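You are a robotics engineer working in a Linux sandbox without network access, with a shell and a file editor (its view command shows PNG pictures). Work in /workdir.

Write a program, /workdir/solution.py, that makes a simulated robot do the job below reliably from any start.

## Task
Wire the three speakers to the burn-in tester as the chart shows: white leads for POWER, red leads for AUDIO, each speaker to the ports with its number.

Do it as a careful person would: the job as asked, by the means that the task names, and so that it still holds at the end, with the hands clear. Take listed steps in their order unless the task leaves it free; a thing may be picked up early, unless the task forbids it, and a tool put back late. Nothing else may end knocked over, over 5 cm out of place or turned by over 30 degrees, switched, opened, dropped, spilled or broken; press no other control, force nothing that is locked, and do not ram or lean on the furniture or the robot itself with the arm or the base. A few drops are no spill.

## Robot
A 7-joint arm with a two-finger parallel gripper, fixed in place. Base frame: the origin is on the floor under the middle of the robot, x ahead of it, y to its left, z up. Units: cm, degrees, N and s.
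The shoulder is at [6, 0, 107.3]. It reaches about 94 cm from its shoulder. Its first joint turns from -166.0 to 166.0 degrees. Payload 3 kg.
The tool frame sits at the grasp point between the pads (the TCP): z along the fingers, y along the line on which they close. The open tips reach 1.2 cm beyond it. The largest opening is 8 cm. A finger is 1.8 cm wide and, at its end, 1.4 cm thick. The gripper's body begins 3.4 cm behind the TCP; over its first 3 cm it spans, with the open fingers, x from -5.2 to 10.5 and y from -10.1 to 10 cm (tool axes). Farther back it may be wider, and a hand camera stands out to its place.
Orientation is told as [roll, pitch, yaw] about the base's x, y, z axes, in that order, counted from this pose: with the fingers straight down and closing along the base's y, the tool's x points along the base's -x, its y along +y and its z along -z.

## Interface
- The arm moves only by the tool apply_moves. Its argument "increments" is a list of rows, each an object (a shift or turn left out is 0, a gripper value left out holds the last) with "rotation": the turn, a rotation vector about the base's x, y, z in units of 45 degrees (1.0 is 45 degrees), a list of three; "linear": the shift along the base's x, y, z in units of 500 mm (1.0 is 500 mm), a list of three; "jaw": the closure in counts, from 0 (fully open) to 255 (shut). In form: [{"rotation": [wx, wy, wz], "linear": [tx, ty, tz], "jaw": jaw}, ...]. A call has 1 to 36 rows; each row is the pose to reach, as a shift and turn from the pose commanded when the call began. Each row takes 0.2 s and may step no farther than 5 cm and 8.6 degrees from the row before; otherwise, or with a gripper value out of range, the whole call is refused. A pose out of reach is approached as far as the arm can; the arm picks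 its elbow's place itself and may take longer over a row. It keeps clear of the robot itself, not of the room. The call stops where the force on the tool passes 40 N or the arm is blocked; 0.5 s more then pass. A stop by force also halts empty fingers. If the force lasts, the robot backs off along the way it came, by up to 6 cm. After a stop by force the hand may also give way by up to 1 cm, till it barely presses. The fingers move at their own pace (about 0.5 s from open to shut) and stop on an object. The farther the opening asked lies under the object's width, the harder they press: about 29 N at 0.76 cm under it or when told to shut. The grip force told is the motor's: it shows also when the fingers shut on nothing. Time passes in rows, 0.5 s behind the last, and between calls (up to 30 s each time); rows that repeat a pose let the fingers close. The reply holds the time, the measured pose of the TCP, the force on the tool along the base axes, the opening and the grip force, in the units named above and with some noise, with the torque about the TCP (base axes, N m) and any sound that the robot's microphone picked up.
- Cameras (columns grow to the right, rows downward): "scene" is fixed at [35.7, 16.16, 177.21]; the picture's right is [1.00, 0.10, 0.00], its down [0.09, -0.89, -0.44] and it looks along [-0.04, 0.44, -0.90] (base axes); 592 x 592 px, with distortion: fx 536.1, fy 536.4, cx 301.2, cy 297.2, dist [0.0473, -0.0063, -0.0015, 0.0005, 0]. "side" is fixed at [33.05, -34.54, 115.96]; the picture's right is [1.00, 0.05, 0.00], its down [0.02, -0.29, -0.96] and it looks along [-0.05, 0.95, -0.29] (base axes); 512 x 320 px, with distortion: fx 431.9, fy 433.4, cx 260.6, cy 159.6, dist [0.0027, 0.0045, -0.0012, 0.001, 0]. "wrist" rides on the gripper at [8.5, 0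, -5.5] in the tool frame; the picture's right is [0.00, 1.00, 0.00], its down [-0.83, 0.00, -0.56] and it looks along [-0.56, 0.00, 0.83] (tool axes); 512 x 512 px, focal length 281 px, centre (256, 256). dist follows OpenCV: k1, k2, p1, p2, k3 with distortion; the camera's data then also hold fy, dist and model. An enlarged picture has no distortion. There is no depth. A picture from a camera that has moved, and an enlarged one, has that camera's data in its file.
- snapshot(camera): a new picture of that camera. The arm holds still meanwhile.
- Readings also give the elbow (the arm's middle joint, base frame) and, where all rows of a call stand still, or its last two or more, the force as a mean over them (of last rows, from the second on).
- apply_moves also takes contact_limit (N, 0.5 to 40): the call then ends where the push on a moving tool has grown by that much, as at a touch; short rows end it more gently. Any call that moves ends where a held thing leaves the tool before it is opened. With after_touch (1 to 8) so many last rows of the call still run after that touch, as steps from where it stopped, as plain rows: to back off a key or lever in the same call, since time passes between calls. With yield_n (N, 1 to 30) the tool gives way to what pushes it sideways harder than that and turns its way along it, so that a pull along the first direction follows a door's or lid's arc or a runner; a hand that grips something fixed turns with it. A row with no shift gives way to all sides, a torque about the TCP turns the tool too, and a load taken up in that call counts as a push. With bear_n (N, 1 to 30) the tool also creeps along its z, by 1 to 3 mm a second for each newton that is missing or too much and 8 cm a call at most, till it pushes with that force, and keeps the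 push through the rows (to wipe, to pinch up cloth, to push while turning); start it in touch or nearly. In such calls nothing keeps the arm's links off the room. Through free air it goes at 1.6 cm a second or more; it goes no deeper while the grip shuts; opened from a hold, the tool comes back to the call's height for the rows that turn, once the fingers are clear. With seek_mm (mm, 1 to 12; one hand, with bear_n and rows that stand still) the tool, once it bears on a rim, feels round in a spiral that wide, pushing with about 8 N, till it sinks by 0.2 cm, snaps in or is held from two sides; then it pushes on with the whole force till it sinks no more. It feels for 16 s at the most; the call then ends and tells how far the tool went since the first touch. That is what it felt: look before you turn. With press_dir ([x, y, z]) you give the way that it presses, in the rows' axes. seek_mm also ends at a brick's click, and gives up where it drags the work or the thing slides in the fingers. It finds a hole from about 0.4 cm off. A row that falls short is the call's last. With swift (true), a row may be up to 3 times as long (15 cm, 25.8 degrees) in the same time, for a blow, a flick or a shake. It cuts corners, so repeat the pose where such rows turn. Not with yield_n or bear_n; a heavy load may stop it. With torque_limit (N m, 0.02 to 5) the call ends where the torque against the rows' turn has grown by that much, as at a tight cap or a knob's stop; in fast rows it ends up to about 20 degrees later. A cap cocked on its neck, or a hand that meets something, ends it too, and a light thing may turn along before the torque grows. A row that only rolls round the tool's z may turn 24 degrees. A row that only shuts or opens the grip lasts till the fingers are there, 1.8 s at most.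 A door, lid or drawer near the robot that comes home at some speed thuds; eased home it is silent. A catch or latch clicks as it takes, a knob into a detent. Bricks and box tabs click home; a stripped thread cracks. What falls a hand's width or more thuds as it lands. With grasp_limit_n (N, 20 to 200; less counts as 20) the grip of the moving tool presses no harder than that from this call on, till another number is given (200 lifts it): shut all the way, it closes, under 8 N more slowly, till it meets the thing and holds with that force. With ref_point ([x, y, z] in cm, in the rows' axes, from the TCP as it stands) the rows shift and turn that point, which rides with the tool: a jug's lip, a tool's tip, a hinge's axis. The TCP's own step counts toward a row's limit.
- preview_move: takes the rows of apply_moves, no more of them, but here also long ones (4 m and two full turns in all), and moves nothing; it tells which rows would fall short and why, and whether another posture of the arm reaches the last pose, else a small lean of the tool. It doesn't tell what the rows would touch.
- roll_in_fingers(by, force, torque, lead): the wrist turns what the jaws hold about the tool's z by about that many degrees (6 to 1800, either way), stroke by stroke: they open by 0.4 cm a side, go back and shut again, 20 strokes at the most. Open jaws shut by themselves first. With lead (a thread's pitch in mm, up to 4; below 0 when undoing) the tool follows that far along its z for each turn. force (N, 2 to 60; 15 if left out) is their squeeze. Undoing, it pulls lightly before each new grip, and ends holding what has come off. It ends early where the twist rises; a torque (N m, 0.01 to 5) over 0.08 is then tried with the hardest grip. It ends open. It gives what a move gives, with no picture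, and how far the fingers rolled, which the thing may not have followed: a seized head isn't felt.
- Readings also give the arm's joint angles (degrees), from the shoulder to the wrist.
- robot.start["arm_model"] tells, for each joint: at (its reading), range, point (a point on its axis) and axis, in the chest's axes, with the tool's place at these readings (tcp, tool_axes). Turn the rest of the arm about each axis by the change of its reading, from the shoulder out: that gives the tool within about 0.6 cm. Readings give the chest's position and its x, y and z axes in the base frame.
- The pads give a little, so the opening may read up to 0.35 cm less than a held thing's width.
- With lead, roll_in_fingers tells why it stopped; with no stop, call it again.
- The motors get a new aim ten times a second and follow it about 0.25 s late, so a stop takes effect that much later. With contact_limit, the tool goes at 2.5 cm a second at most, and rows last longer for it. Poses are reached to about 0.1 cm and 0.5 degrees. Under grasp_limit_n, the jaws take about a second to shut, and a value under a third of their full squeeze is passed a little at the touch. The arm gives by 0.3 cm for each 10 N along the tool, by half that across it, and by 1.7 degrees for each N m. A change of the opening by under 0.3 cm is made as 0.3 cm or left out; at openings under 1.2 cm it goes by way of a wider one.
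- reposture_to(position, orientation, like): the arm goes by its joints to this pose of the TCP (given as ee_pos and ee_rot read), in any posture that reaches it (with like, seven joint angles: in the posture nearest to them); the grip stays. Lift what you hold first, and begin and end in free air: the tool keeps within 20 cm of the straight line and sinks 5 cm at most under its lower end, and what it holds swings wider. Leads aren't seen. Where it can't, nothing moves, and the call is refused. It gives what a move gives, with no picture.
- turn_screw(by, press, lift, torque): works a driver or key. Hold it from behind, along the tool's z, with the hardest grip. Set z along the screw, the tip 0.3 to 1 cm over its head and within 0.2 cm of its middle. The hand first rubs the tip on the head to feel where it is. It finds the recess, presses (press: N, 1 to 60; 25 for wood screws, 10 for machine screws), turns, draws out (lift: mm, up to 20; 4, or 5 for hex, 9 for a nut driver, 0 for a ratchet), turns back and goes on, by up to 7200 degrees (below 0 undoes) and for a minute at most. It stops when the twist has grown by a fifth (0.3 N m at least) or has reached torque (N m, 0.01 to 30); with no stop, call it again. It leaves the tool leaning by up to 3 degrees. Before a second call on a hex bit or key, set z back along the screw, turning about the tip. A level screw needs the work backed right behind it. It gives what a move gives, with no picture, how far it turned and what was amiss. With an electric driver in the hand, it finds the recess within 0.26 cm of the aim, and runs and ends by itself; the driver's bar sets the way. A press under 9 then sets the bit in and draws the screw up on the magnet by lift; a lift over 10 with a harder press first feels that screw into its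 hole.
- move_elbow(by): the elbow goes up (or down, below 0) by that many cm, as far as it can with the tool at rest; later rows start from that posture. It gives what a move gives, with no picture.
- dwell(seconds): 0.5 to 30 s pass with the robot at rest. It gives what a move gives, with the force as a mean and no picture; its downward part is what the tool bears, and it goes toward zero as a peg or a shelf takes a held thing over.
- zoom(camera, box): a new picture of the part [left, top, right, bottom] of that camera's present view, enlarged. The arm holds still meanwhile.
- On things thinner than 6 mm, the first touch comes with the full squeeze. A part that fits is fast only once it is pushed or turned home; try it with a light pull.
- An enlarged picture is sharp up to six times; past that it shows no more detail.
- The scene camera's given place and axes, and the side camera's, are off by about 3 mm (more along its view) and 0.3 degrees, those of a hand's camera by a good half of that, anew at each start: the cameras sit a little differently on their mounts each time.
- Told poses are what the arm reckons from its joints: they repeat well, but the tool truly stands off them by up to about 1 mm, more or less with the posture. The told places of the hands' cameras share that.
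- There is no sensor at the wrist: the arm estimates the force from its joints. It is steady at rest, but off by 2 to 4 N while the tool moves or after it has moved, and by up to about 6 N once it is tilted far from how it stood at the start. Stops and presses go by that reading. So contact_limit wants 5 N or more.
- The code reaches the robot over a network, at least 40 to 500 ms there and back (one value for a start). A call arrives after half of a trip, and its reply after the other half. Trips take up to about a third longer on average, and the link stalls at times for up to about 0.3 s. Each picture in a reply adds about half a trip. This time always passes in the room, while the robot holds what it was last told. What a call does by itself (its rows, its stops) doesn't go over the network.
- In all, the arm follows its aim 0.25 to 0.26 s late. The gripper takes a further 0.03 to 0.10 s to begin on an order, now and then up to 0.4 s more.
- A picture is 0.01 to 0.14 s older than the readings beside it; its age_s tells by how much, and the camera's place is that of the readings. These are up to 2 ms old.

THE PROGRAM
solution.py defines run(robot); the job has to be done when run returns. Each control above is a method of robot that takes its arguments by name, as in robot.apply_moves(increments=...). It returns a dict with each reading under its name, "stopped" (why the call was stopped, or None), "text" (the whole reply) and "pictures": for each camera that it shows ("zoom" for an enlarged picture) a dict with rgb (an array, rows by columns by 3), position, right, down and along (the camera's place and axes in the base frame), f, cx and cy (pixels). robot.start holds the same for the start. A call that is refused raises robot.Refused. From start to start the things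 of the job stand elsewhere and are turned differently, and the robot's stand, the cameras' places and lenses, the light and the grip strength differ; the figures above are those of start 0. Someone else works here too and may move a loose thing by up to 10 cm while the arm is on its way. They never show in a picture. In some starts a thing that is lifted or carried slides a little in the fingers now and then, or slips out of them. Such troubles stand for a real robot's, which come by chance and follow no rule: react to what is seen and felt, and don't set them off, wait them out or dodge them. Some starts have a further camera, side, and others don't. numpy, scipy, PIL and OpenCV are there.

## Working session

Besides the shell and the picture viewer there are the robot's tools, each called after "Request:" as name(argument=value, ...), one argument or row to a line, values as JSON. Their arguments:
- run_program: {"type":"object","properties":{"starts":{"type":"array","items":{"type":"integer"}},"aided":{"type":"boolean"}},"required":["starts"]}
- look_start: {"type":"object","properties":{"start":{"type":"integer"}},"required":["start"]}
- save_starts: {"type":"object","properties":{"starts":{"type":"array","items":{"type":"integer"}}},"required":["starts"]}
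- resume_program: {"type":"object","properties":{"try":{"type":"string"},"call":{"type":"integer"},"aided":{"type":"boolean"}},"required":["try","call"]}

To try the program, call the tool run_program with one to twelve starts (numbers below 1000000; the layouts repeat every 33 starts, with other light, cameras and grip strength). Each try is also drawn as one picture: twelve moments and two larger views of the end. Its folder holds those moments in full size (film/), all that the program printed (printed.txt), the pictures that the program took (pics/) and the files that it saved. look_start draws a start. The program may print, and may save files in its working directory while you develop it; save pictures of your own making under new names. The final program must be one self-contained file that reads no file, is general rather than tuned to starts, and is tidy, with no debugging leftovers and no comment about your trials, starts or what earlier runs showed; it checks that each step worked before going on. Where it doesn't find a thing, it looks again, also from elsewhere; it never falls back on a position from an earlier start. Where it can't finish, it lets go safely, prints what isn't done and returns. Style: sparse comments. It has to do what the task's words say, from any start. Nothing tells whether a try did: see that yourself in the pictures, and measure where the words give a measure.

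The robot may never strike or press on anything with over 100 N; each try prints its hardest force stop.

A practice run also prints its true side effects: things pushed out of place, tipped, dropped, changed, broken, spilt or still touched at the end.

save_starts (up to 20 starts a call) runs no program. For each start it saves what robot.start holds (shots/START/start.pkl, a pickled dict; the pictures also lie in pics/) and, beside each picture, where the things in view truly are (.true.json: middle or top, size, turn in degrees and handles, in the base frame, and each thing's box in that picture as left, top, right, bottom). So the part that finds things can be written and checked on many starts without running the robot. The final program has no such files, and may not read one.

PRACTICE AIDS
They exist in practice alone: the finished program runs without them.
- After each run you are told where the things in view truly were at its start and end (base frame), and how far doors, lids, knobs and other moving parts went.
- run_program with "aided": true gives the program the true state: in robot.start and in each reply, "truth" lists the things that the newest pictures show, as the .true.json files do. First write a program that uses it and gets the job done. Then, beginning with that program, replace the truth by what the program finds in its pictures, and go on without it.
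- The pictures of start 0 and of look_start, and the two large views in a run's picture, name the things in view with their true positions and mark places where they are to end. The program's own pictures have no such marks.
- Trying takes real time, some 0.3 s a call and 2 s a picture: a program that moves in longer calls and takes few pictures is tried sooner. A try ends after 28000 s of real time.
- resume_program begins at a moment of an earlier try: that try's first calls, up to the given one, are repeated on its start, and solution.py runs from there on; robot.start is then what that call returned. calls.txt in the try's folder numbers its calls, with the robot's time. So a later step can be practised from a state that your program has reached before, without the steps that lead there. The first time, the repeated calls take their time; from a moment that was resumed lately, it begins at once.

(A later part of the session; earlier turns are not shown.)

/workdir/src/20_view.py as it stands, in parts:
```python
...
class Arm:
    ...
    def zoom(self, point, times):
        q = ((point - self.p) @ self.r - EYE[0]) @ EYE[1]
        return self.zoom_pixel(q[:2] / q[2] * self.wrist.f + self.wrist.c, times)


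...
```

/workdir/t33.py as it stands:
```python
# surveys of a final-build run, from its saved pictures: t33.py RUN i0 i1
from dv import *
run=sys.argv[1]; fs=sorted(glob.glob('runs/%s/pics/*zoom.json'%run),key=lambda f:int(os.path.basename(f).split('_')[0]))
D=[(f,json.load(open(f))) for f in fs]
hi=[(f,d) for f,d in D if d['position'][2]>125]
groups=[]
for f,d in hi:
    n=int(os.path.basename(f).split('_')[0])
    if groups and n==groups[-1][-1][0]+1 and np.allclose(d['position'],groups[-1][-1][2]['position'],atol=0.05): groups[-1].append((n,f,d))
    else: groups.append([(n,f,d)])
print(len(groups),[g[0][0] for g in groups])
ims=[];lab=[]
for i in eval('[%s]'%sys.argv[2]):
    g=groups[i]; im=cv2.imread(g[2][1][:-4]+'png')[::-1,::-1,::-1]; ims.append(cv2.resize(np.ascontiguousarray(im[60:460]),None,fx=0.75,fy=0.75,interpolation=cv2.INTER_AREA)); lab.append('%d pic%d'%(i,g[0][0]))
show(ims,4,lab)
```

View /workdir/v/a.png

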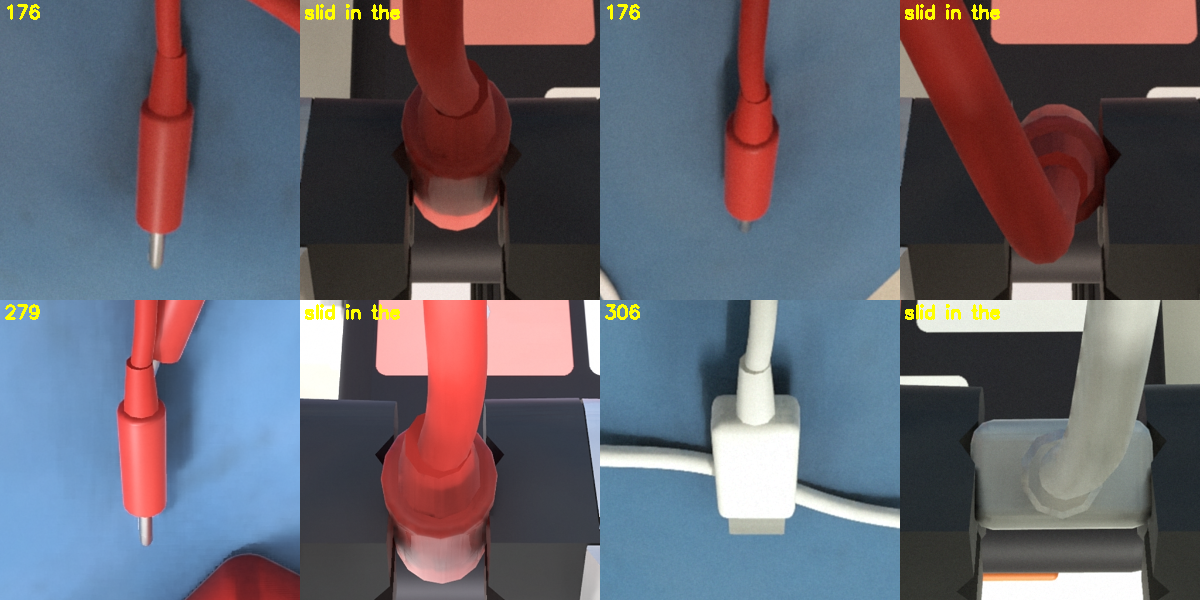

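```bash
cd /workdir && sed -i 's/^print(len(groups)/groups=[g for g in groups if len(g)>=3]\nprint(len(groups)/' t33.py && python3 t33.py 060_start315 "13,14,16,20,21,22,24,27,28,30,33,35,37,39,41,43,47,51,56,62,63,64,65,66"
```

```text
65 [20, 37, 58, 179, 199, 235, 254, 292, 342, 376, 410, 426, 445, 461, 479, 517, 571, 608, 625, 635, 645, 659, 673, 686, 703, 732, 749, 759, 769, 782, 796, 809, 823, 839, 860, 875, 891, 906, 922, 937, 953, 967, 984, 998, 1015, 1031, 1047, 1062, 1078, 1092, 1109, 1125, 1141, 1158, 1174, 1188, 1205, 1221, 1237, 1254, 1270, 1283, 1300, 1316, 1332]Traceback (most recent call last):
  File "/workdir/t33.py", line 15, in <module>
    g=groups[i]; im=cv2.imread(g[2][1][:-4]+'png')[::-1,::-1,::-1]; ims.append(cv2.resize(np.ascontiguousarray(im[60:460]),None,fx=0.75,fy=0.75,interpolation=cv2.INTER_AREA)); lab.append('%d pic%d'%(i,g[0][0]))
      ~~~~~~^^^
IndexError: list index out of range
```

```bash
cd /workdir && python3 t33.py 060_start315 "10,12,14,17,18,19,21,23,24,26,28,32,33,35,37,39,41,43,47,54,59,61,63,64" >/dev/null && echo ok
```

```text
ok
```

View /workdir/v/a.png

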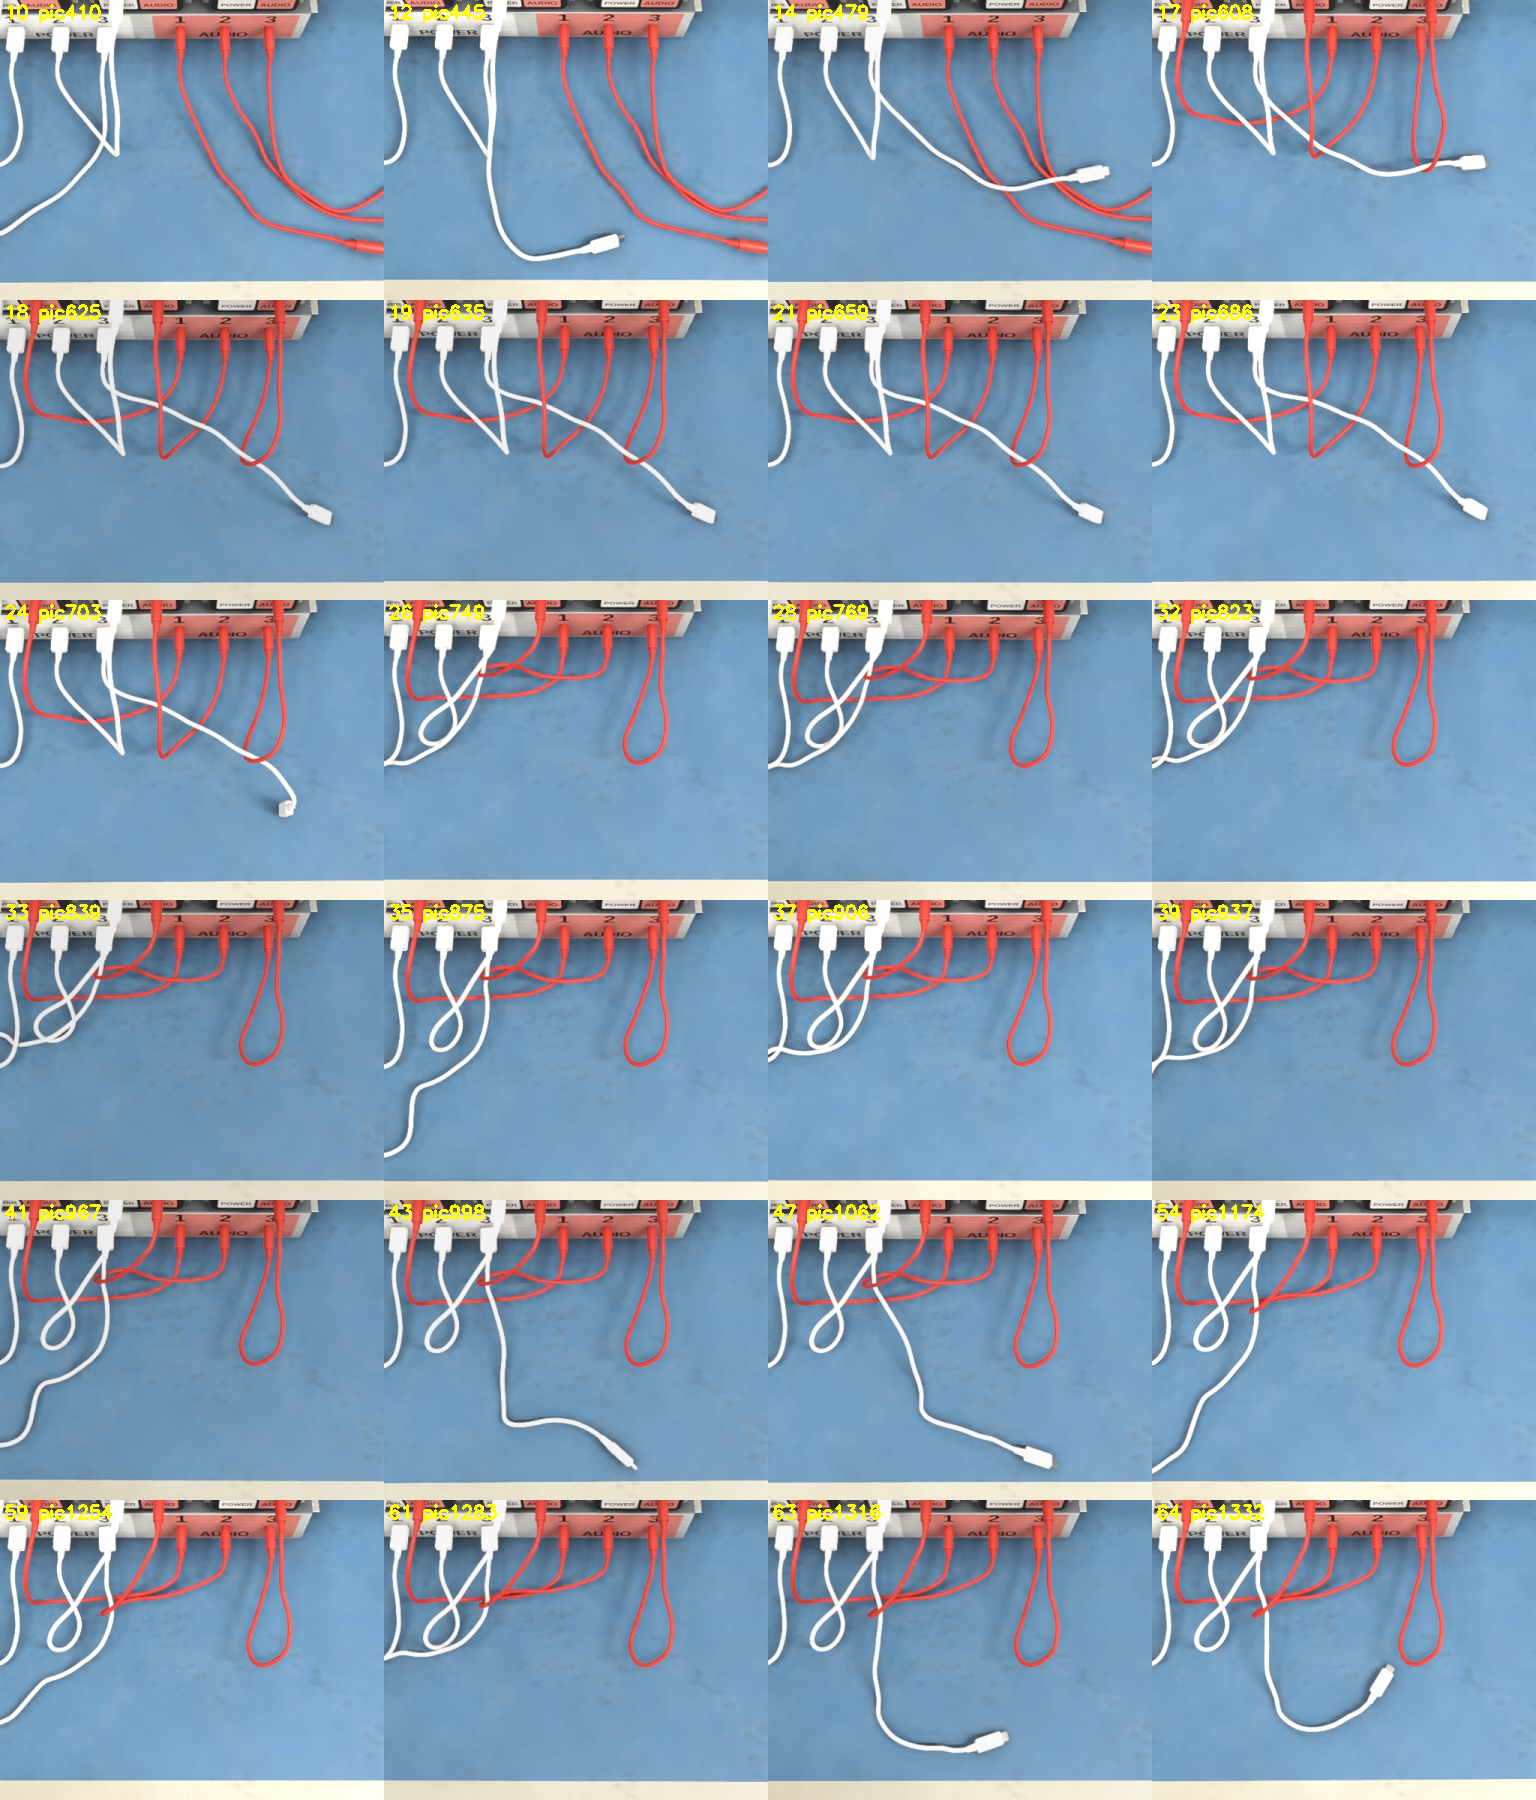

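```bash
cd /workdir && cat > t49.py <<'EOF'
from dv import *
# the last six zooms of each try: the speakers' plugs from above; and the six tester ports from the check before
rows=[]
for run in sorted(glob.glob('runs/%s_start*'%sys.argv[1])):
    fs=sorted(glob.glob(run+'/pics/*zoom.png'),key=lambda f:int(os.path.basename(f).split('_')[0]))
    ims=[cv2.resize(cv2.imread(f),(128,128),interpolation=cv2.INTER_AREA) for f in fs[-18:-12]+fs[-6:]]
    row=np.hstack(ims); cv2.putText(row,run[-3:],(2,14),0,0.55,(0,255,255),2); rows.append(row)
cv2.imwrite('v/b.png',np.vstack(rows))
EOF
python3 t49.py 060
```

```text
(no output)
```

View /workdir/v/b.png

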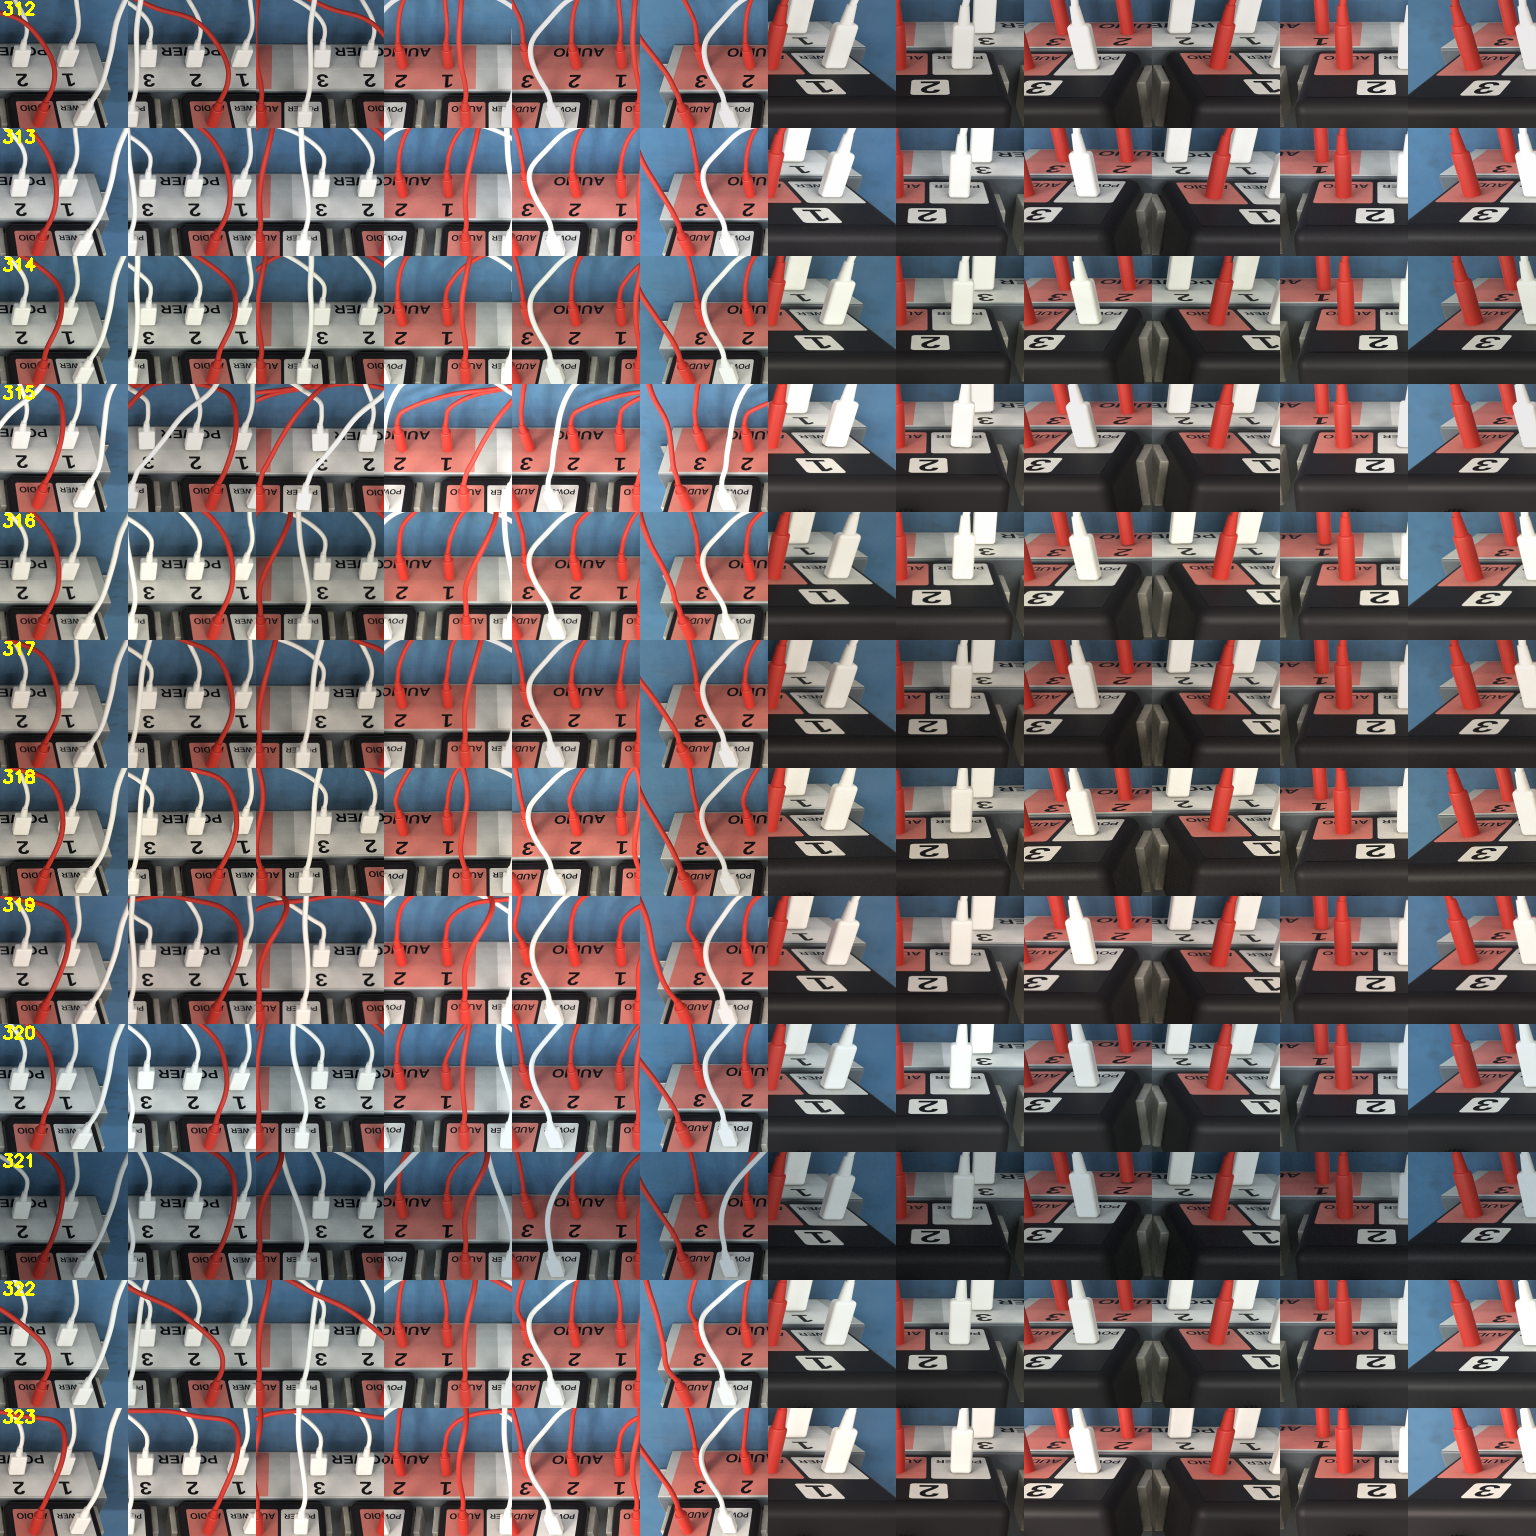

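Request:
run_program(
  starts=[324,325,326,327,328,329,330,331,332,333,334,335],
)

```text
start 324: the program ran to its end; ended at 676 s after 483 calls; force stops 0; side effects: none; picture: runs/061_start324/film.png
truly, at the start (base frame, cm): white power lead middle [65.5, 33.0, 74.2]; wide white plug middle [63.3, 48.0, 74.4], turned 8.0 degrees; slim white plug middle [67.6, 18.2, 74.4], turned -172.0 degrees; red audio lead middle [54.6, 5.7, 74.2]; red plug middle [54.5, 21.1, 74.5], turned 1.0 degrees; red plug middle [54.8, -9.7, 74.5], turned -179.0 degrees; white power lead middle [50.9, 33.0, 74.2]; wide white plug middle [50.6, 48.1, 74.4], turned 1.0 degrees; slim white plug middle [51.1, 17.9, 74.4], turned -179.0 degrees; red audio lead middle [58.2, 6.6, 74.2]; red plug middle [57.6, 22.0, 74.5], turned 2.0 degrees; red plug middle [58.7, -8.8, 74.5], turned -178.0 degrees; white power lead middle [66.4, 44.5, 74.2]; wide white plug middle [66.0, 59.6, 74.4], turned 2.0 degrees; slim white plug middle [66.8, 29.5, 74.4], turned -178.0 degrees; red audio lead middle [62.5, 9.9, 74.2]
truly, at the end (base frame, cm): white power lead middle [65.1, 37.3, 79.0]; wide white plug middle [73.1, 37.1, 77.0], turned -89.0 degrees; slim white plug middle [73.0, 37.1, 83.8], turned -90.0 degrees; red audio lead middle [65.7, 20.9, 79.5]; red plug middle [73.4, 15.5, 77.0], turned -90.0 degrees; red plug middle [73.4, 22.1, 83.8], turned -90.0 degrees; white power lead middle [65.4, 27.8, 79.1]; wide white plug middle [73.1, 32.5, 77.0], turned -89.0 degrees; slim white plug middle [73.0, 25.9, 83.8], turned -90.0 degrees; red audio lead middle [64.9, 10.7, 79.8]; red plug middle [73.4, 10.9, 77.0], turned -90.0 degrees; red plug middle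 [73.4, 10.9, 83.8], turned -90.0 degrees; white power lead middle [67.1, 19.5, 78.5]; wide white plug middle [73.1, 27.9, 77.0], turned -89.0 degrees; slim white plug middle [73.0, 14.7, 83.8], turned -90.0 degrees; red audio lead middle [67.0, 28.8, 78.7]
All six leads are plugged in at both ends.

start 325: the program ran to its end; ended at 1848 s after 1126 calls; force stops 0; side effects: none; picture: runs/061_start325/film.png
truly, at the start (base frame, cm): white power lead middle [41.1, 49.7, 74.2]; wide white plug middle [41.0, 64.8, 74.4], turned 0.0 degrees; slim white plug middle [41.1, 34.7, 74.4], turned -180.0 degrees; red audio lead middle [54.4, 21.5, 74.5]; red plug middle [53.0, 36.9, 74.5], turned -175.0 degrees; red plug middle [55.8, 6.1, 74.5], turned 2.0 degrees; white power lead middle [54.9, 44.8, 74.4]; wide white plug middle [47.1, 57.8, 74.4], turned 24.0 degrees; slim white plug middle [63.0, 32.2, 74.4], turned -150.0 degrees; red audio lead middle [46.7, 15.2, 74.2]; red plug middle [44.9, 30.5, 74.5], turned 7.0 degrees; red plug middle [48.5, -0.1, 74.5], turned -173.0 degrees; white power lead middle [57.7, 37.6, 74.2]; wide white plug middle [56.4, 52.6, 74.4], turned 6.0 degrees; slim white plug middle [59.4, 22.7, 74.4], turned -167.0 degrees; red audio lead middle [54.0, 13.4, 74.3]
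truly, at the end (base frame, cm): white power lead middle [56.1, 31.4, 80.0]; wide white plug middle [63.0, 37.4, 76.9], turned -86.0 degrees; slim white plug middle [63.0, 30.9, 83.9], turned -90.0 degrees; red audio lead middle [55.2, 15.4, 79.1]; red plug middle [63.4, 15.9, 83.8], turned 90.0 degrees; red plug middle [63.4, 15.9, 77.0], turned 90.0 degrees; white power lead middle [57.1, 28.9, 78.8]; wide white plug middle [63.1, 33.0, 77.0], turned -91.0 degrees; slim white plug middle [62.9, 20.0, 83.7], turned -100.0 degrees; red audio lead middle [56.8, 26.5, 79.1]; red plug middle [63.4, 20.5, 77.0], turned -91.0 degrees; red plug middle [63.4, 27.1, 83.8], turned -90.0 degrees; white power lead middle [55.3, 42.4, 78.4]; wide white plug middle [63.1, 42.1, 77.0], turned -89.0 degrees; slim white plug middle [63.0, 42.1, 83.7], turned -90.0 degrees; red audio lead middle [57.9, 34.2, 79.2]
All six leads are plugged in at both ends.

start 326: the program ran to its end; ended at 813 s after 517 calls; force stops 0; side effects: none; picture: runs/061_start326/film.png
truly, at the start (base frame, cm): white power lead middle [13.5, 60.4, 74.2]; wide white plug middle [3.7, 71.9, 74.4], turned 40.0 degrees; slim white plug middle [23.2, 48.9, 74.4], turned -140.0 degrees; red audio lead middle [40.5, 35.2, 74.2]; red plug middle [30.0, 46.5, 74.5], turned 43.0 degrees; red plug middle [51.0, 23.9, 74.5], turned -137.0 degrees; white power lead middle [18.1, 62.5, 74.2]; wide white plug middle [7.4, 73.2, 74.4], turned 45.0 degrees; slim white plug middle [28.7, 51.9, 74.4], turned -135.0 degrees; red audio lead middle [42.6, 46.2, 74.5]; red plug middle [35.4, 59.8, 74.5], turned 26.0 degrees; red plug middle [51.0, 33.2, 74.5], turned -146.0 degrees; white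 power lead middle [33.9, 67.4, 74.2]; wide white plug middle [26.4, 80.6, 74.4], turned 27.0 degrees; slim white plug middle [42.6, 55.2, 74.4], turned -141.0 degrees; red audio lead middle [48.3, 40.0, 74.3]
truly, at the end (base frame, cm): white power lead middle [40.6, 54.1, 78.8]; wide white plug middle [39.1, 64.4, 77.0], turned -44.0 degrees; slim white plug middle [48.3, 55.0, 83.8], turned -45.0 degrees; red audio lead middle [34.3, 59.9, 78.6]; red plug middle [44.7, 59.0, 77.0], turned -45.0 degrees; red plug middle [35.4, 68.4, 83.8], turned -45.0 degrees; white power lead middle [26.9, 65.3, 79.1]; wide white plug middle [32.5, 70.9, 76.9], turned -44.0 degrees; slim white plug middle [32.5, 70.8, 83.8], turned -45.0 degrees; red audio lead middle [45.3, 46.5, 79.7]; red plug middle [51.3, 52.5, 83.8], turned -45.0 degrees; red plug middle [51.3, 52.5, 77.0], turned -45.0 degrees; white power lead middle [33.2, 59.3, 78.8]; wide white plug middle [35.8, 67.6, 77.0], turned -46.0 degrees; slim white plug middle [40.4, 62.9, 83.9], turned -46.0 degrees; red audio lead middle [38.8, 54.0, 79.6]
All six leads are plugged in at both ends.

start 327: the program ran to its end; ended at 2435 s after 1431 calls; force stops 0; side effects: none; picture: runs/061_start327/film.png
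truly, at the start (base frame, cm): white power lead middle [11.1, 49.7, 74.2]; wide white plug middle [0.1, 60.1, 74.4], turned 47.0 degrees; slim white plug middle [22.1, 39.4, 74.4], turned -133.0 degrees; red audio lead middle [40.8, 23.6, 74.2]; red plug middle [29.5, 34.1, 74.5], turned 47.0 degrees; red plug middle [52.1, 13.1, 74.5], turned -133.0 degrees; white power lead middle [21.2, 59.3, 74.2]; wide white plug middle [8.9, 68.1, 74.4], turned 54.0 degrees; slim white plug middle [33.4, 50.5, 74.4], turned -126.0 degrees; red audio lead middle [47.7, 24.8, 74.2]; red plug middle [36.7, 35.6, 74.5], turned 43.0 degrees; red plug middle [59.0, 14.3, 74.5], turned -132.0 degrees; white power lead middle [16.1, 55.0, 74.2]; wide white plug middle [5.2, 65.5, 74.4], turned 46.0 degrees; slim white plug middle [26.9, 44.6, 74.4], turned -134.0 degrees; red audio lead middle [41.4, 34.3, 74.3]
truly, at the end (base frame, cm): white power lead middle [31.8, 40.9, 76.6]; wide white plug middle [35.5, 53.6, 77.0], turned -44.0 degrees; slim white plug middle [33.2, 34.4, 74.7], turned 72.0 degrees; red audio lead middle [35.9, 42.6, 78.3]; red plug middle [39.8, 49.8, 83.8], turned -45.0 degrees; red plug middle [44.5, 45.2, 77.0], turned -45.0 degrees; white power lead middle [33.3, 48.8, 80.5]; wide white plug middle [29.1, 60.1, 77.1], turned -41.0 degrees; slim white plug middle [44.7, 44.4, 83.9], turned -47.0 degrees; red audio lead middle [42.0, 35.7, 79.8]; red plug middle [47.7, 41.9, 77.0], turned -45.0 degrees; red plug middle [47.7, 41.9, 83.8], turned -45.0 degrees; white power lead middle [31.3, 51.0, 79.9]; wide white plug middle [32.2, 57.0, 77.0], turned -46.0 degrees; slim white plug middle [36.8, 52.3, 83.7], turned -45.0 degrees; red audio lead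 middle [32.3, 48.9, 79.3]
Not done: the POWER lead 1 is not in the speaker.

start 328: the program ran to its end; ended at 496 s after 266 calls; force stops 0; side effects: none; picture: runs/061_start328/film.png
truly, at the start (base frame, cm): white power lead middle [40.8, 48.5, 74.2]; wide white plug middle [40.5, 63.6, 74.4], turned 1.0 degrees; slim white plug middle [41.1, 33.5, 74.4], turned -179.0 degrees; red audio lead middle [48.3, 1.7, 74.2]; red plug middle [46.0, 17.0, 74.5], turned 8.0 degrees; red plug middle [50.5, -13.5, 74.5], turned -172.0 degrees; white power lead middle [45.8, 47.7, 74.2]; wide white plug middle [45.9, 62.8, 74.4], turned 0.0 degrees; slim white plug middle [45.7, 32.6, 74.4], turned 180.0 degrees; red audio lead middle [53.0, 18.0, 74.2]; red plug middle [55.7, 33.2, 74.5], turned -10.0 degrees; red plug middle [50.4, 2.8, 74.5], turned 170.0 degrees; white power lead middle [60.4, 38.0, 74.2]; wide white plug middle [64.2, 52.6, 74.4], turned -15.0 degrees; slim white plug middle [56.5, 23.5, 74.4], turned 165.0 degrees; red audio lead middle [64.9, 2.8, 74.2]
truly, at the end (base frame, cm): white power lead middle [49.8, 36.7, 74.9]; wide white plug middle [63.1, 32.9, 77.0], turned -90.0 degrees; slim white plug middle [42.5, 48.0, 74.4], turned 5.0 degrees; red audio lead middle [52.5, 8.6, 75.2]; red plug middle [63.4, 15.9, 77.0], turned -90.0 degrees; red plug middle [51.6, -5.1, 74.6], turned -162.0 degrees; white power lead middle [50.7, 42.6, 74.9]; wide white plug middle [63.1, 37.5, 76.9], turned -89.0 degrees; slim white plug middle [45.6, 55.1, 74.4], turned -5.0 degrees; red audio lead middle [53.0, 18.0, 74.3]; red plug middle [55.5, 33.2, 74.5], turned -8.0 degrees; red plug middle [50.2, 2.9, 74.5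], turned 171.0 degrees; white power lead middle [52.1, 48.6, 74.9]; wide white plug middle [63.1, 42.1, 77.0], turned -90.0 degrees; slim white plug middle [50.3, 61.7, 74.4], turned -20.0 degrees; red audio lead middle [51.1, 14.2, 74.8]
Not done: the AUDIO lead 1 is not in the tester; the POWER lead 1 is not in the speaker; the POWER lead 2 is not in the speaker; the POWER lead 3 is not in the speaker; the AUDIO lead 1 is not in the speaker; the AUDIO lead 2 is not in the speaker; the AUDIO lead 3 is not in the speaker.

start 329: the program ran to its end; ended at 691 s after 481 calls; force stops 0; side effects: none; picture: runs/061_start329/film.png
truly, at the start (base frame, cm): white power lead middle [36.5, 46.0, 74.2]; wide white plug middle [35.7, 61.1, 74.4], turned 3.0 degrees; slim white plug middle [37.2, 31.0, 74.4], turned -177.0 degrees; red audio lead middle [39.8, 6.3, 74.2]; red plug middle [38.4, 21.6, 74.5], turned 5.0 degrees; red plug middle [41.1, -9.1, 74.5], turned -175.0 degrees; white power lead middle [41.4, 47.3, 74.2]; wide white plug middle [41.9, 62.4, 74.4], turned -2.0 degrees; slim white plug middle [40.8, 32.2, 74.4], turned 178.0 degrees; red audio lead middle [43.4, 15.4, 74.2]; red plug middle [44.0, 30.7, 74.5], turned -2.0 degrees; red plug middle [42.7, 0.0, 74.5], turned 178.0 degrees; white power lead middle [53.5, 48.6, 74.2]; wide white plug middle [59.3, 62.6, 74.4], turned -23.0 degrees; slim white plug middle [47.7, 34.8, 74.4], turned 157.0 degrees; red audio lead middle [49.1, 8.0, 74.2]
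truly, at the end (base frame, cm): white power lead middle [50.8, 33.0, 78.3]; wide white plug middle [58.1, 37.5, 77.0], turned -89.0 degrees; slim white plug middle [58.0, 30.9, 83.8], turned -90.0 degrees; red audio lead middle [50.8, 31.6, 79.6]; red plug middle [58.4, 25.1, 77.0], turned -90.0 degrees; red plug middle [58.4, 38.3, 83.8], turned -90.0 degrees; white power lead middle [50.0, 42.1, 79.2]; wide white plug middle [58.1, 42.1, 76.9], turned -89.0 degrees; slim white plug middle [58.0, 42.1, 83.8], turned -90.0 degrees; red audio lead middle [50.5, 25.6, 79.7]; red plug middle [58.4, 20.5, 77.0], turned -91.0 degrees; red plug middle [58.4, 27.1, 83.8], turned -90.0 degrees; white power lead middle [52.0, 24.5, 78.9]; wide white plug middle [58.1, 32.9, 77.0], turned -88.0 degrees; slim white plug middle [58.0, 19.7, 83.8], turned -90.0 degrees; red audio lead middle [49.9, 15.6, 79.8]
All six leads are plugged in at both ends.

start 330: the program ran to its end; ended at 1005 s after 557 calls; force stops 0; side effects: none; picture: runs/061_start330/film.png
truly, at the start (base frame, cm): white power lead middle [31.3, 61.5, 74.2]; wide white plug middle [19.3, 70.8, 74.4], turned 53.0 degrees; slim white plug middle [43.2, 52.3, 74.4], turned -128.0 degrees; red audio lead middle [40.1, 48.9, 74.6]; red plug middle [38.4, 64.1, 74.6], turned -169.0 degrees; red plug middle [43.1, 33.7, 74.5], turned 12.0 degrees; white power lead middle [18.5, 58.0, 74.2]; wide white plug middle [9.8, 70.4, 74.4], turned 35.0 degrees; slim white plug middle [27.1, 45.7, 74.4], turned -145.0 degrees; red audio lead middle [44.5, 53.6, 74.2]; red plug middle [35.0, 65.8, 74.5], turned 38.0 degrees; red plug middle [53.9, 41.5, 74.5], turned -142.0 degrees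; white power lead middle [29.4, 69.0, 74.2]; wide white plug middle [19.6, 80.5, 74.4], turned 40.0 degrees; slim white plug middle [39.0, 57.5, 74.4], turned -140.0 degrees; red audio lead middle [43.8, 43.2, 74.4]
truly, at the end (base frame, cm): white power lead middle [40.4, 54.1, 78.6]; wide white plug middle [39.1, 64.4, 77.0], turned -45.0 degrees; slim white plug middle [48.3, 55.0, 83.8], turned -45.0 degrees; red audio lead middle [34.5, 59.9, 78.5]; red plug middle [44.8, 59.0, 77.0], turned 135.0 degrees; red plug middle [35.4, 68.4, 83.8], turned 136.0 degrees; white power lead middle [33.5, 59.0, 79.0]; wide white plug middle [35.8, 67.6, 77.0], turned -45.0 degrees; slim white plug middle [40.4, 62.9, 83.8], turned -45.0 degrees; red audio lead middle [45.7, 46.2, 79.6]; red plug middle [51.3, 52.5, 83.8], turned 131.0 degrees; red plug middle [51.2, 52.5, 77.0], turned -48.0 degrees; white power lead middle [26.8, 65.1, 79.3]; wide white plug middle [32.6, 70.9, 77.0], turned -44.0 degrees; slim white plug middle [32.4, 70.8, 83.8], turned -45.0 degrees; red audio lead middle [39.1, 53.3, 79.6]
All six leads are plugged in at both ends.

start 331: the program ran to its end; ended at 1212 s after 691 calls; force stops 0; side effects: none; picture: runs/061_start331/film.png
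truly, at the start (base frame, cm): white power lead middle [13.6, 53.0, 74.2]; wide white plug middle [4.0, 64.8, 74.4], turned 39.0 degrees; slim white plug middle [23.0, 41.3, 74.4], turned -141.0 degrees; red audio lead middle [54.2, 26.9, 74.7]; red plug middle [42.7, 36.9, 74.5], turned 51.0 degrees; red plug middle [64.5, 15.5, 74.5], turned -139.0 degrees; white power lead middle [18.1, 55.5, 74.2]; wide white plug middle [7.4, 66.1, 74.4], turned 45.0 degrees; slim white plug middle [28.7, 44.8, 74.4], turned -135.0 degrees; red audio lead middle [44.3, 40.8, 74.3]; red plug middle [32.6, 50.8, 74.5], turned 53.0 degrees; red plug middle [54.7, 29.4, 74.5], turned -143.0 degrees; white power lead middle [30.0, 63.0, 74.2]; wide white plug middle [21.9, 75.8, 74.4], turned 32.0 degrees; slim white plug middle [38.0, 50.3, 74.4], turned -148.0 degrees; red audio lead middle [58.0, 30.4, 74.7]
truly, at the end (base frame, cm): white power lead middle [34.6, 51.4, 79.9]; wide white plug middle [35.8, 60.5, 76.9], turned 136.0 degrees; slim white plug middle [40.4, 55.8, 83.8], turned 135.0 degrees; red audio lead middle [45.8, 39.2, 79.1]; red plug middle [51.2, 45.5, 77.0], turned -45.0 degrees; red plug middle [51.3, 45.5, 83.8], turned -45.0 degrees; white power lead middle [41.5, 47.2, 78.8]; wide white plug middle [39.1, 57.3, 77.0], turned -44.0 degrees; slim white plug middle [48.3, 47.9, 83.8], turned -45.0 degrees; red audio lead middle [39.6, 45.6, 79.3]; red plug middle [43.3, 53.4, 83.8], turned -45.0 degrees; red plug middle [48.0, 48.7, 77.0], turned -46.0 degrees; white power lead middle [26.9, 58.3, 78.6]; wide white plug middle [32.6, 63.8, 77.0], turned -44.0 degrees; slim white plug middle [32.5, 63.7, 83.8], turned -46.0 degrees; red audio lead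 middle [34.2, 54.3, 78.9]
All six leads are plugged in at both ends.

start 332: the program ran to its end; ended at 758 s after 523 calls; force stops 0; side effects: none; picture: runs/061_start332/film.png
truly, at the start (base frame, cm): white power lead middle [12.7, 54.7, 74.2]; wide white plug middle [2.4, 65.8, 74.4], turned 43.0 degrees; slim white plug middle [22.9, 43.7, 74.4], turned -137.0 degrees; red audio lead middle [48.8, 31.7, 74.9]; red plug middle [45.2, 46.0, 74.6], turned -4.0 degrees; red plug middle [58.9, 20.8, 74.5], turned -125.0 degrees; white power lead middle [14.0, 59.4, 74.2]; wide white plug middle [3.9, 70.6, 74.4], turned 42.0 degrees; slim white plug middle [24.0, 48.2, 74.4], turned -138.0 degrees; red audio lead middle [38.0, 31.7, 74.3]; red plug middle [29.1, 44.2, 74.5], turned 34.0 degrees; red plug middle [47.0, 19.2, 74.5], turned -145.0 degrees; white power lead middle [26.6, 64.3, 74.2]; wide white plug middle [15.4, 74.5, 74.4], turned 48.0 degrees; slim white plug middle [37.7, 54.2, 74.4], turned -132.0 degrees; red audio lead middle [35.2, 46.4, 74.3]
truly, at the end (base frame, cm): white power lead middle [30.4, 55.2, 79.4]; wide white plug middle [32.3, 64.1, 77.0], turned -45.0 degrees; slim white plug middle [36.8, 59.4, 83.8], turned -45.0 degrees; red audio lead middle [30.8, 56.8, 78.4]; red plug middle [31.9, 64.8, 83.8], turned 135.0 degrees; red plug middle [41.2, 55.5, 77.0], turned 136.0 degrees; white power lead middle [36.5, 50.5, 78.8]; wide white plug middle [35.5, 60.9, 77.0], turned -45.0 degrees; slim white plug middle [44.8, 51.4, 83.9], turned -45.0 degrees; red audio lead middle [35.3, 50.3, 79.8]; red plug middle [44.5, 52.3, 77.0], turned -45.0 degrees; red plug middle [39.8, 56.9, 83.8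], turned -45.0 degrees; white power lead middle [23.2, 61.8, 79.0]; wide white plug middle [29.0, 67.4, 77.0], turned -45.0 degrees; slim white plug middle [28.9, 67.3, 83.8], turned -45.0 degrees; red audio lead middle [42.2, 42.7, 79.7]
All six leads are plugged in at both ends.

start 333: the program ran to its end; ended at 1175 s after 617 calls; force stops 0; side effects: none; picture: runs/061_start333/film.png
truly, at the start (base frame, cm): white power lead middle [51.7, 37.9, 74.2]; wide white plug middle [51.6, 53.1, 74.4], turned 0.0 degrees; slim white plug middle [51.8, 22.9, 74.4], turned -180.0 degrees; red audio lead middle [55.5, -1.8, 74.2]; red plug middle [55.6, 13.6, 74.5], turned -1.0 degrees; red plug middle [55.3, -17.2, 74.5], turned 179.0 degrees; white power lead middle [68.7, 36.2, 74.4]; wide white plug middle [65.4, 50.9, 74.4], turned 11.0 degrees; slim white plug middle [71.6, 21.4, 74.4], turned -171.0 degrees; red audio lead middle [59.8, 10.8, 74.2]; red plug middle [59.2, 26.2, 74.5], turned 2.0 degrees; red plug middle [60.2, -4.6, 74.5], turned -178.0 degrees; white power lead middle [70.0, 30.0, 74.2]; wide white plug middle [73.1, 44.8, 74.4], turned -12.0 degrees; slim white plug middle [67.0, 15.3, 74.4], turned 168.0 degrees; red audio lead middle [61.9, -2.2, 74.2]
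truly, at the end (base frame, cm): white power lead middle [65.5, 24.2, 78.5]; wide white plug middle [73.1, 27.5, 77.0], turned -90.0 degrees; slim white plug middle [73.0, 20.9, 83.8], turned -90.0 degrees; red audio lead middle [64.9, 5.8, 79.7]; red plug middle [73.3, 5.9, 77.0], turned -90.0 degrees; red plug middle [73.4, 5.9, 83.8], turned -90.0 degrees; white power lead middle [65.0, 32.1, 79.3]; wide white plug middle [73.1, 32.1, 77.0], turned -90.0 degrees; slim white plug middle [73.0, 32.1, 83.9], turned -90.0 degrees; red audio lead middle [66.0, 21.4, 79.6]; red plug middle [73.4, 28.3, 83.8], turned -90.0 degrees; red plug middle [73.4, 15.1, 77.0], turned -90.0 degrees; white power lead middle [67.1, 14.4, 78.8]; wide white plug middle [73.1, 22.9, 77.0], turned -89.0 degrees; slim white plug middle [73.0, 9.7, 83.8], turned -90.0 degrees; red audio lead middle [65.4, 15.5, 79.7]
All six leads are plugged in at both ends.

start 334: the program ran to its end; ended at 801 s after 539 calls; force stops 0; side effects: none; picture: runs/061_start334/film.png
truly, at the start (base frame, cm): white power lead middle [5.4, 61.7, 74.2]; wide white plug middle [-4.9, 72.8, 74.4], turned 43.0 degrees; slim white plug middle [15.5, 50.7, 74.4], turned -137.0 degrees; red audio lead middle [33.0, 37.7, 74.2]; red plug middle [23.0, 49.4, 74.5], turned 40.0 degrees; red plug middle [42.9, 25.9, 74.5], turned -140.0 degrees; white power lead middle [8.6, 65.1, 74.2]; wide white plug middle [-2.5, 75.4, 74.4], turned 47.0 degrees; slim white plug middle [19.6, 54.8, 74.4], turned -133.0 degrees; red audio lead middle [50.3, 39.2, 74.2]; red plug middle [42.0, 52.2, 74.5], turned 32.0 degrees; red plug middle [58.5, 26.1, 74.5], turned -148.0 degrees; white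 power lead middle [18.8, 66.9, 74.2]; wide white plug middle [5.2, 73.6, 74.4], turned 64.0 degrees; slim white plug middle [32.3, 60.2, 74.4], turned -116.0 degrees; red audio lead middle [42.3, 38.0, 74.2]
truly, at the end (base frame, cm): white power lead middle [26.4, 59.0, 79.1]; wide white plug middle [28.7, 67.6, 77.0], turned -44.0 degrees; slim white plug middle [33.3, 62.9, 83.8], turned -45.0 degrees; red audio lead middle [31.8, 53.8, 79.7]; red plug middle [40.9, 55.8, 77.0], turned -45.0 degrees; red plug middle [36.3, 60.5, 83.8], turned -45.0 degrees; white power lead middle [32.9, 54.3, 78.4]; wide white plug middle [32.0, 64.4, 77.0], turned -45.0 degrees; slim white plug middle [41.2, 55.0, 83.8], turned -45.0 degrees; red audio lead middle [27.2, 61.1, 78.6]; red plug middle [28.3, 68.4, 83.8], turned 141.0 degrees; red plug middle [37.7, 59.0, 77.0], turned 134.0 degrees; white power lead middle [19.8, 65.0, 79.2]; wide white plug middle [25.5, 70.9, 76.9], turned -44.0 degrees; slim white plug middle [25.4, 70.8, 83.9], turned -45.0 degrees; red audio lead middle [38.4, 46.4, 79.8]
All six leads are plugged in at both ends.

start 335: the program ran to its end; ended at 773 s after 523 calls; force stops 0; side effects: none; picture: runs/061_start335/film.png
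truly, at the start (base frame, cm): white power lead middle [16.5, 58.2, 74.2]; wide white plug middle [6.6, 69.7, 74.4], turned 41.0 degrees; slim white plug middle [26.3, 46.9, 74.4], turned -139.0 degrees; red audio lead middle [37.9, 38.2, 74.2]; red plug middle [28.4, 50.4, 74.5], turned 38.0 degrees; red plug middle [47.4, 26.1, 74.5], turned -142.0 degrees; white power lead middle [12.9, 64.9, 74.2]; wide white plug middle [2.1, 75.6, 74.4], turned 46.0 degrees; slim white plug middle [23.5, 54.4, 74.4], turned -135.0 degrees; red audio lead middle [37.8, 55.4, 74.3]; red plug middle [27.4, 66.7, 74.5], turned 43.0 degrees; red plug middle [48.3, 44.1, 74.5], turned -137.0 degrees; white power lead middle [31.0, 68.4, 74.2]; wide white plug middle [21.4, 80.1, 74.4], turned 34.0 degrees; slim white plug middle [42.5, 59.0, 74.4], turned -121.0 degrees; red audio lead middle [42.2, 42.1, 74.2]
truly, at the end (base frame, cm): white power lead middle [30.1, 62.5, 79.1]; wide white plug middle [32.3, 71.2, 77.0], turned -45.0 degrees; slim white plug middle [36.8, 66.4, 83.8], turned -45.0 degrees; red audio lead middle [35.3, 57.4, 79.9]; red plug middle [44.5, 59.3, 77.0], turned -45.0 degrees; red plug middle [39.8, 64.0, 83.8], turned -45.0 degrees; white power lead middle [23.4, 68.6, 79.3]; wide white plug middle [29.0, 74.4, 77.0], turned -45.0 degrees; slim white plug middle [28.9, 74.3, 83.9], turned -45.0 degrees; red audio lead middle [42.0, 49.8, 79.6]; red plug middle [47.7, 56.1, 83.8], turned -45.0 degrees; red plug middle [47.7, 56.1, 77.0], turned -45.0 degrees; white power lead middle [37.6, 57.8, 78.8]; wide white plug middle [35.5, 67.9, 77.0], turned -45.0 degrees; slim white plug middle [44.8, 58.5, 83.8], turned -45.0 degrees; red audio lead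 middle [30.7, 63.7, 78.5]
All six leads are plugged in at both ends.
```

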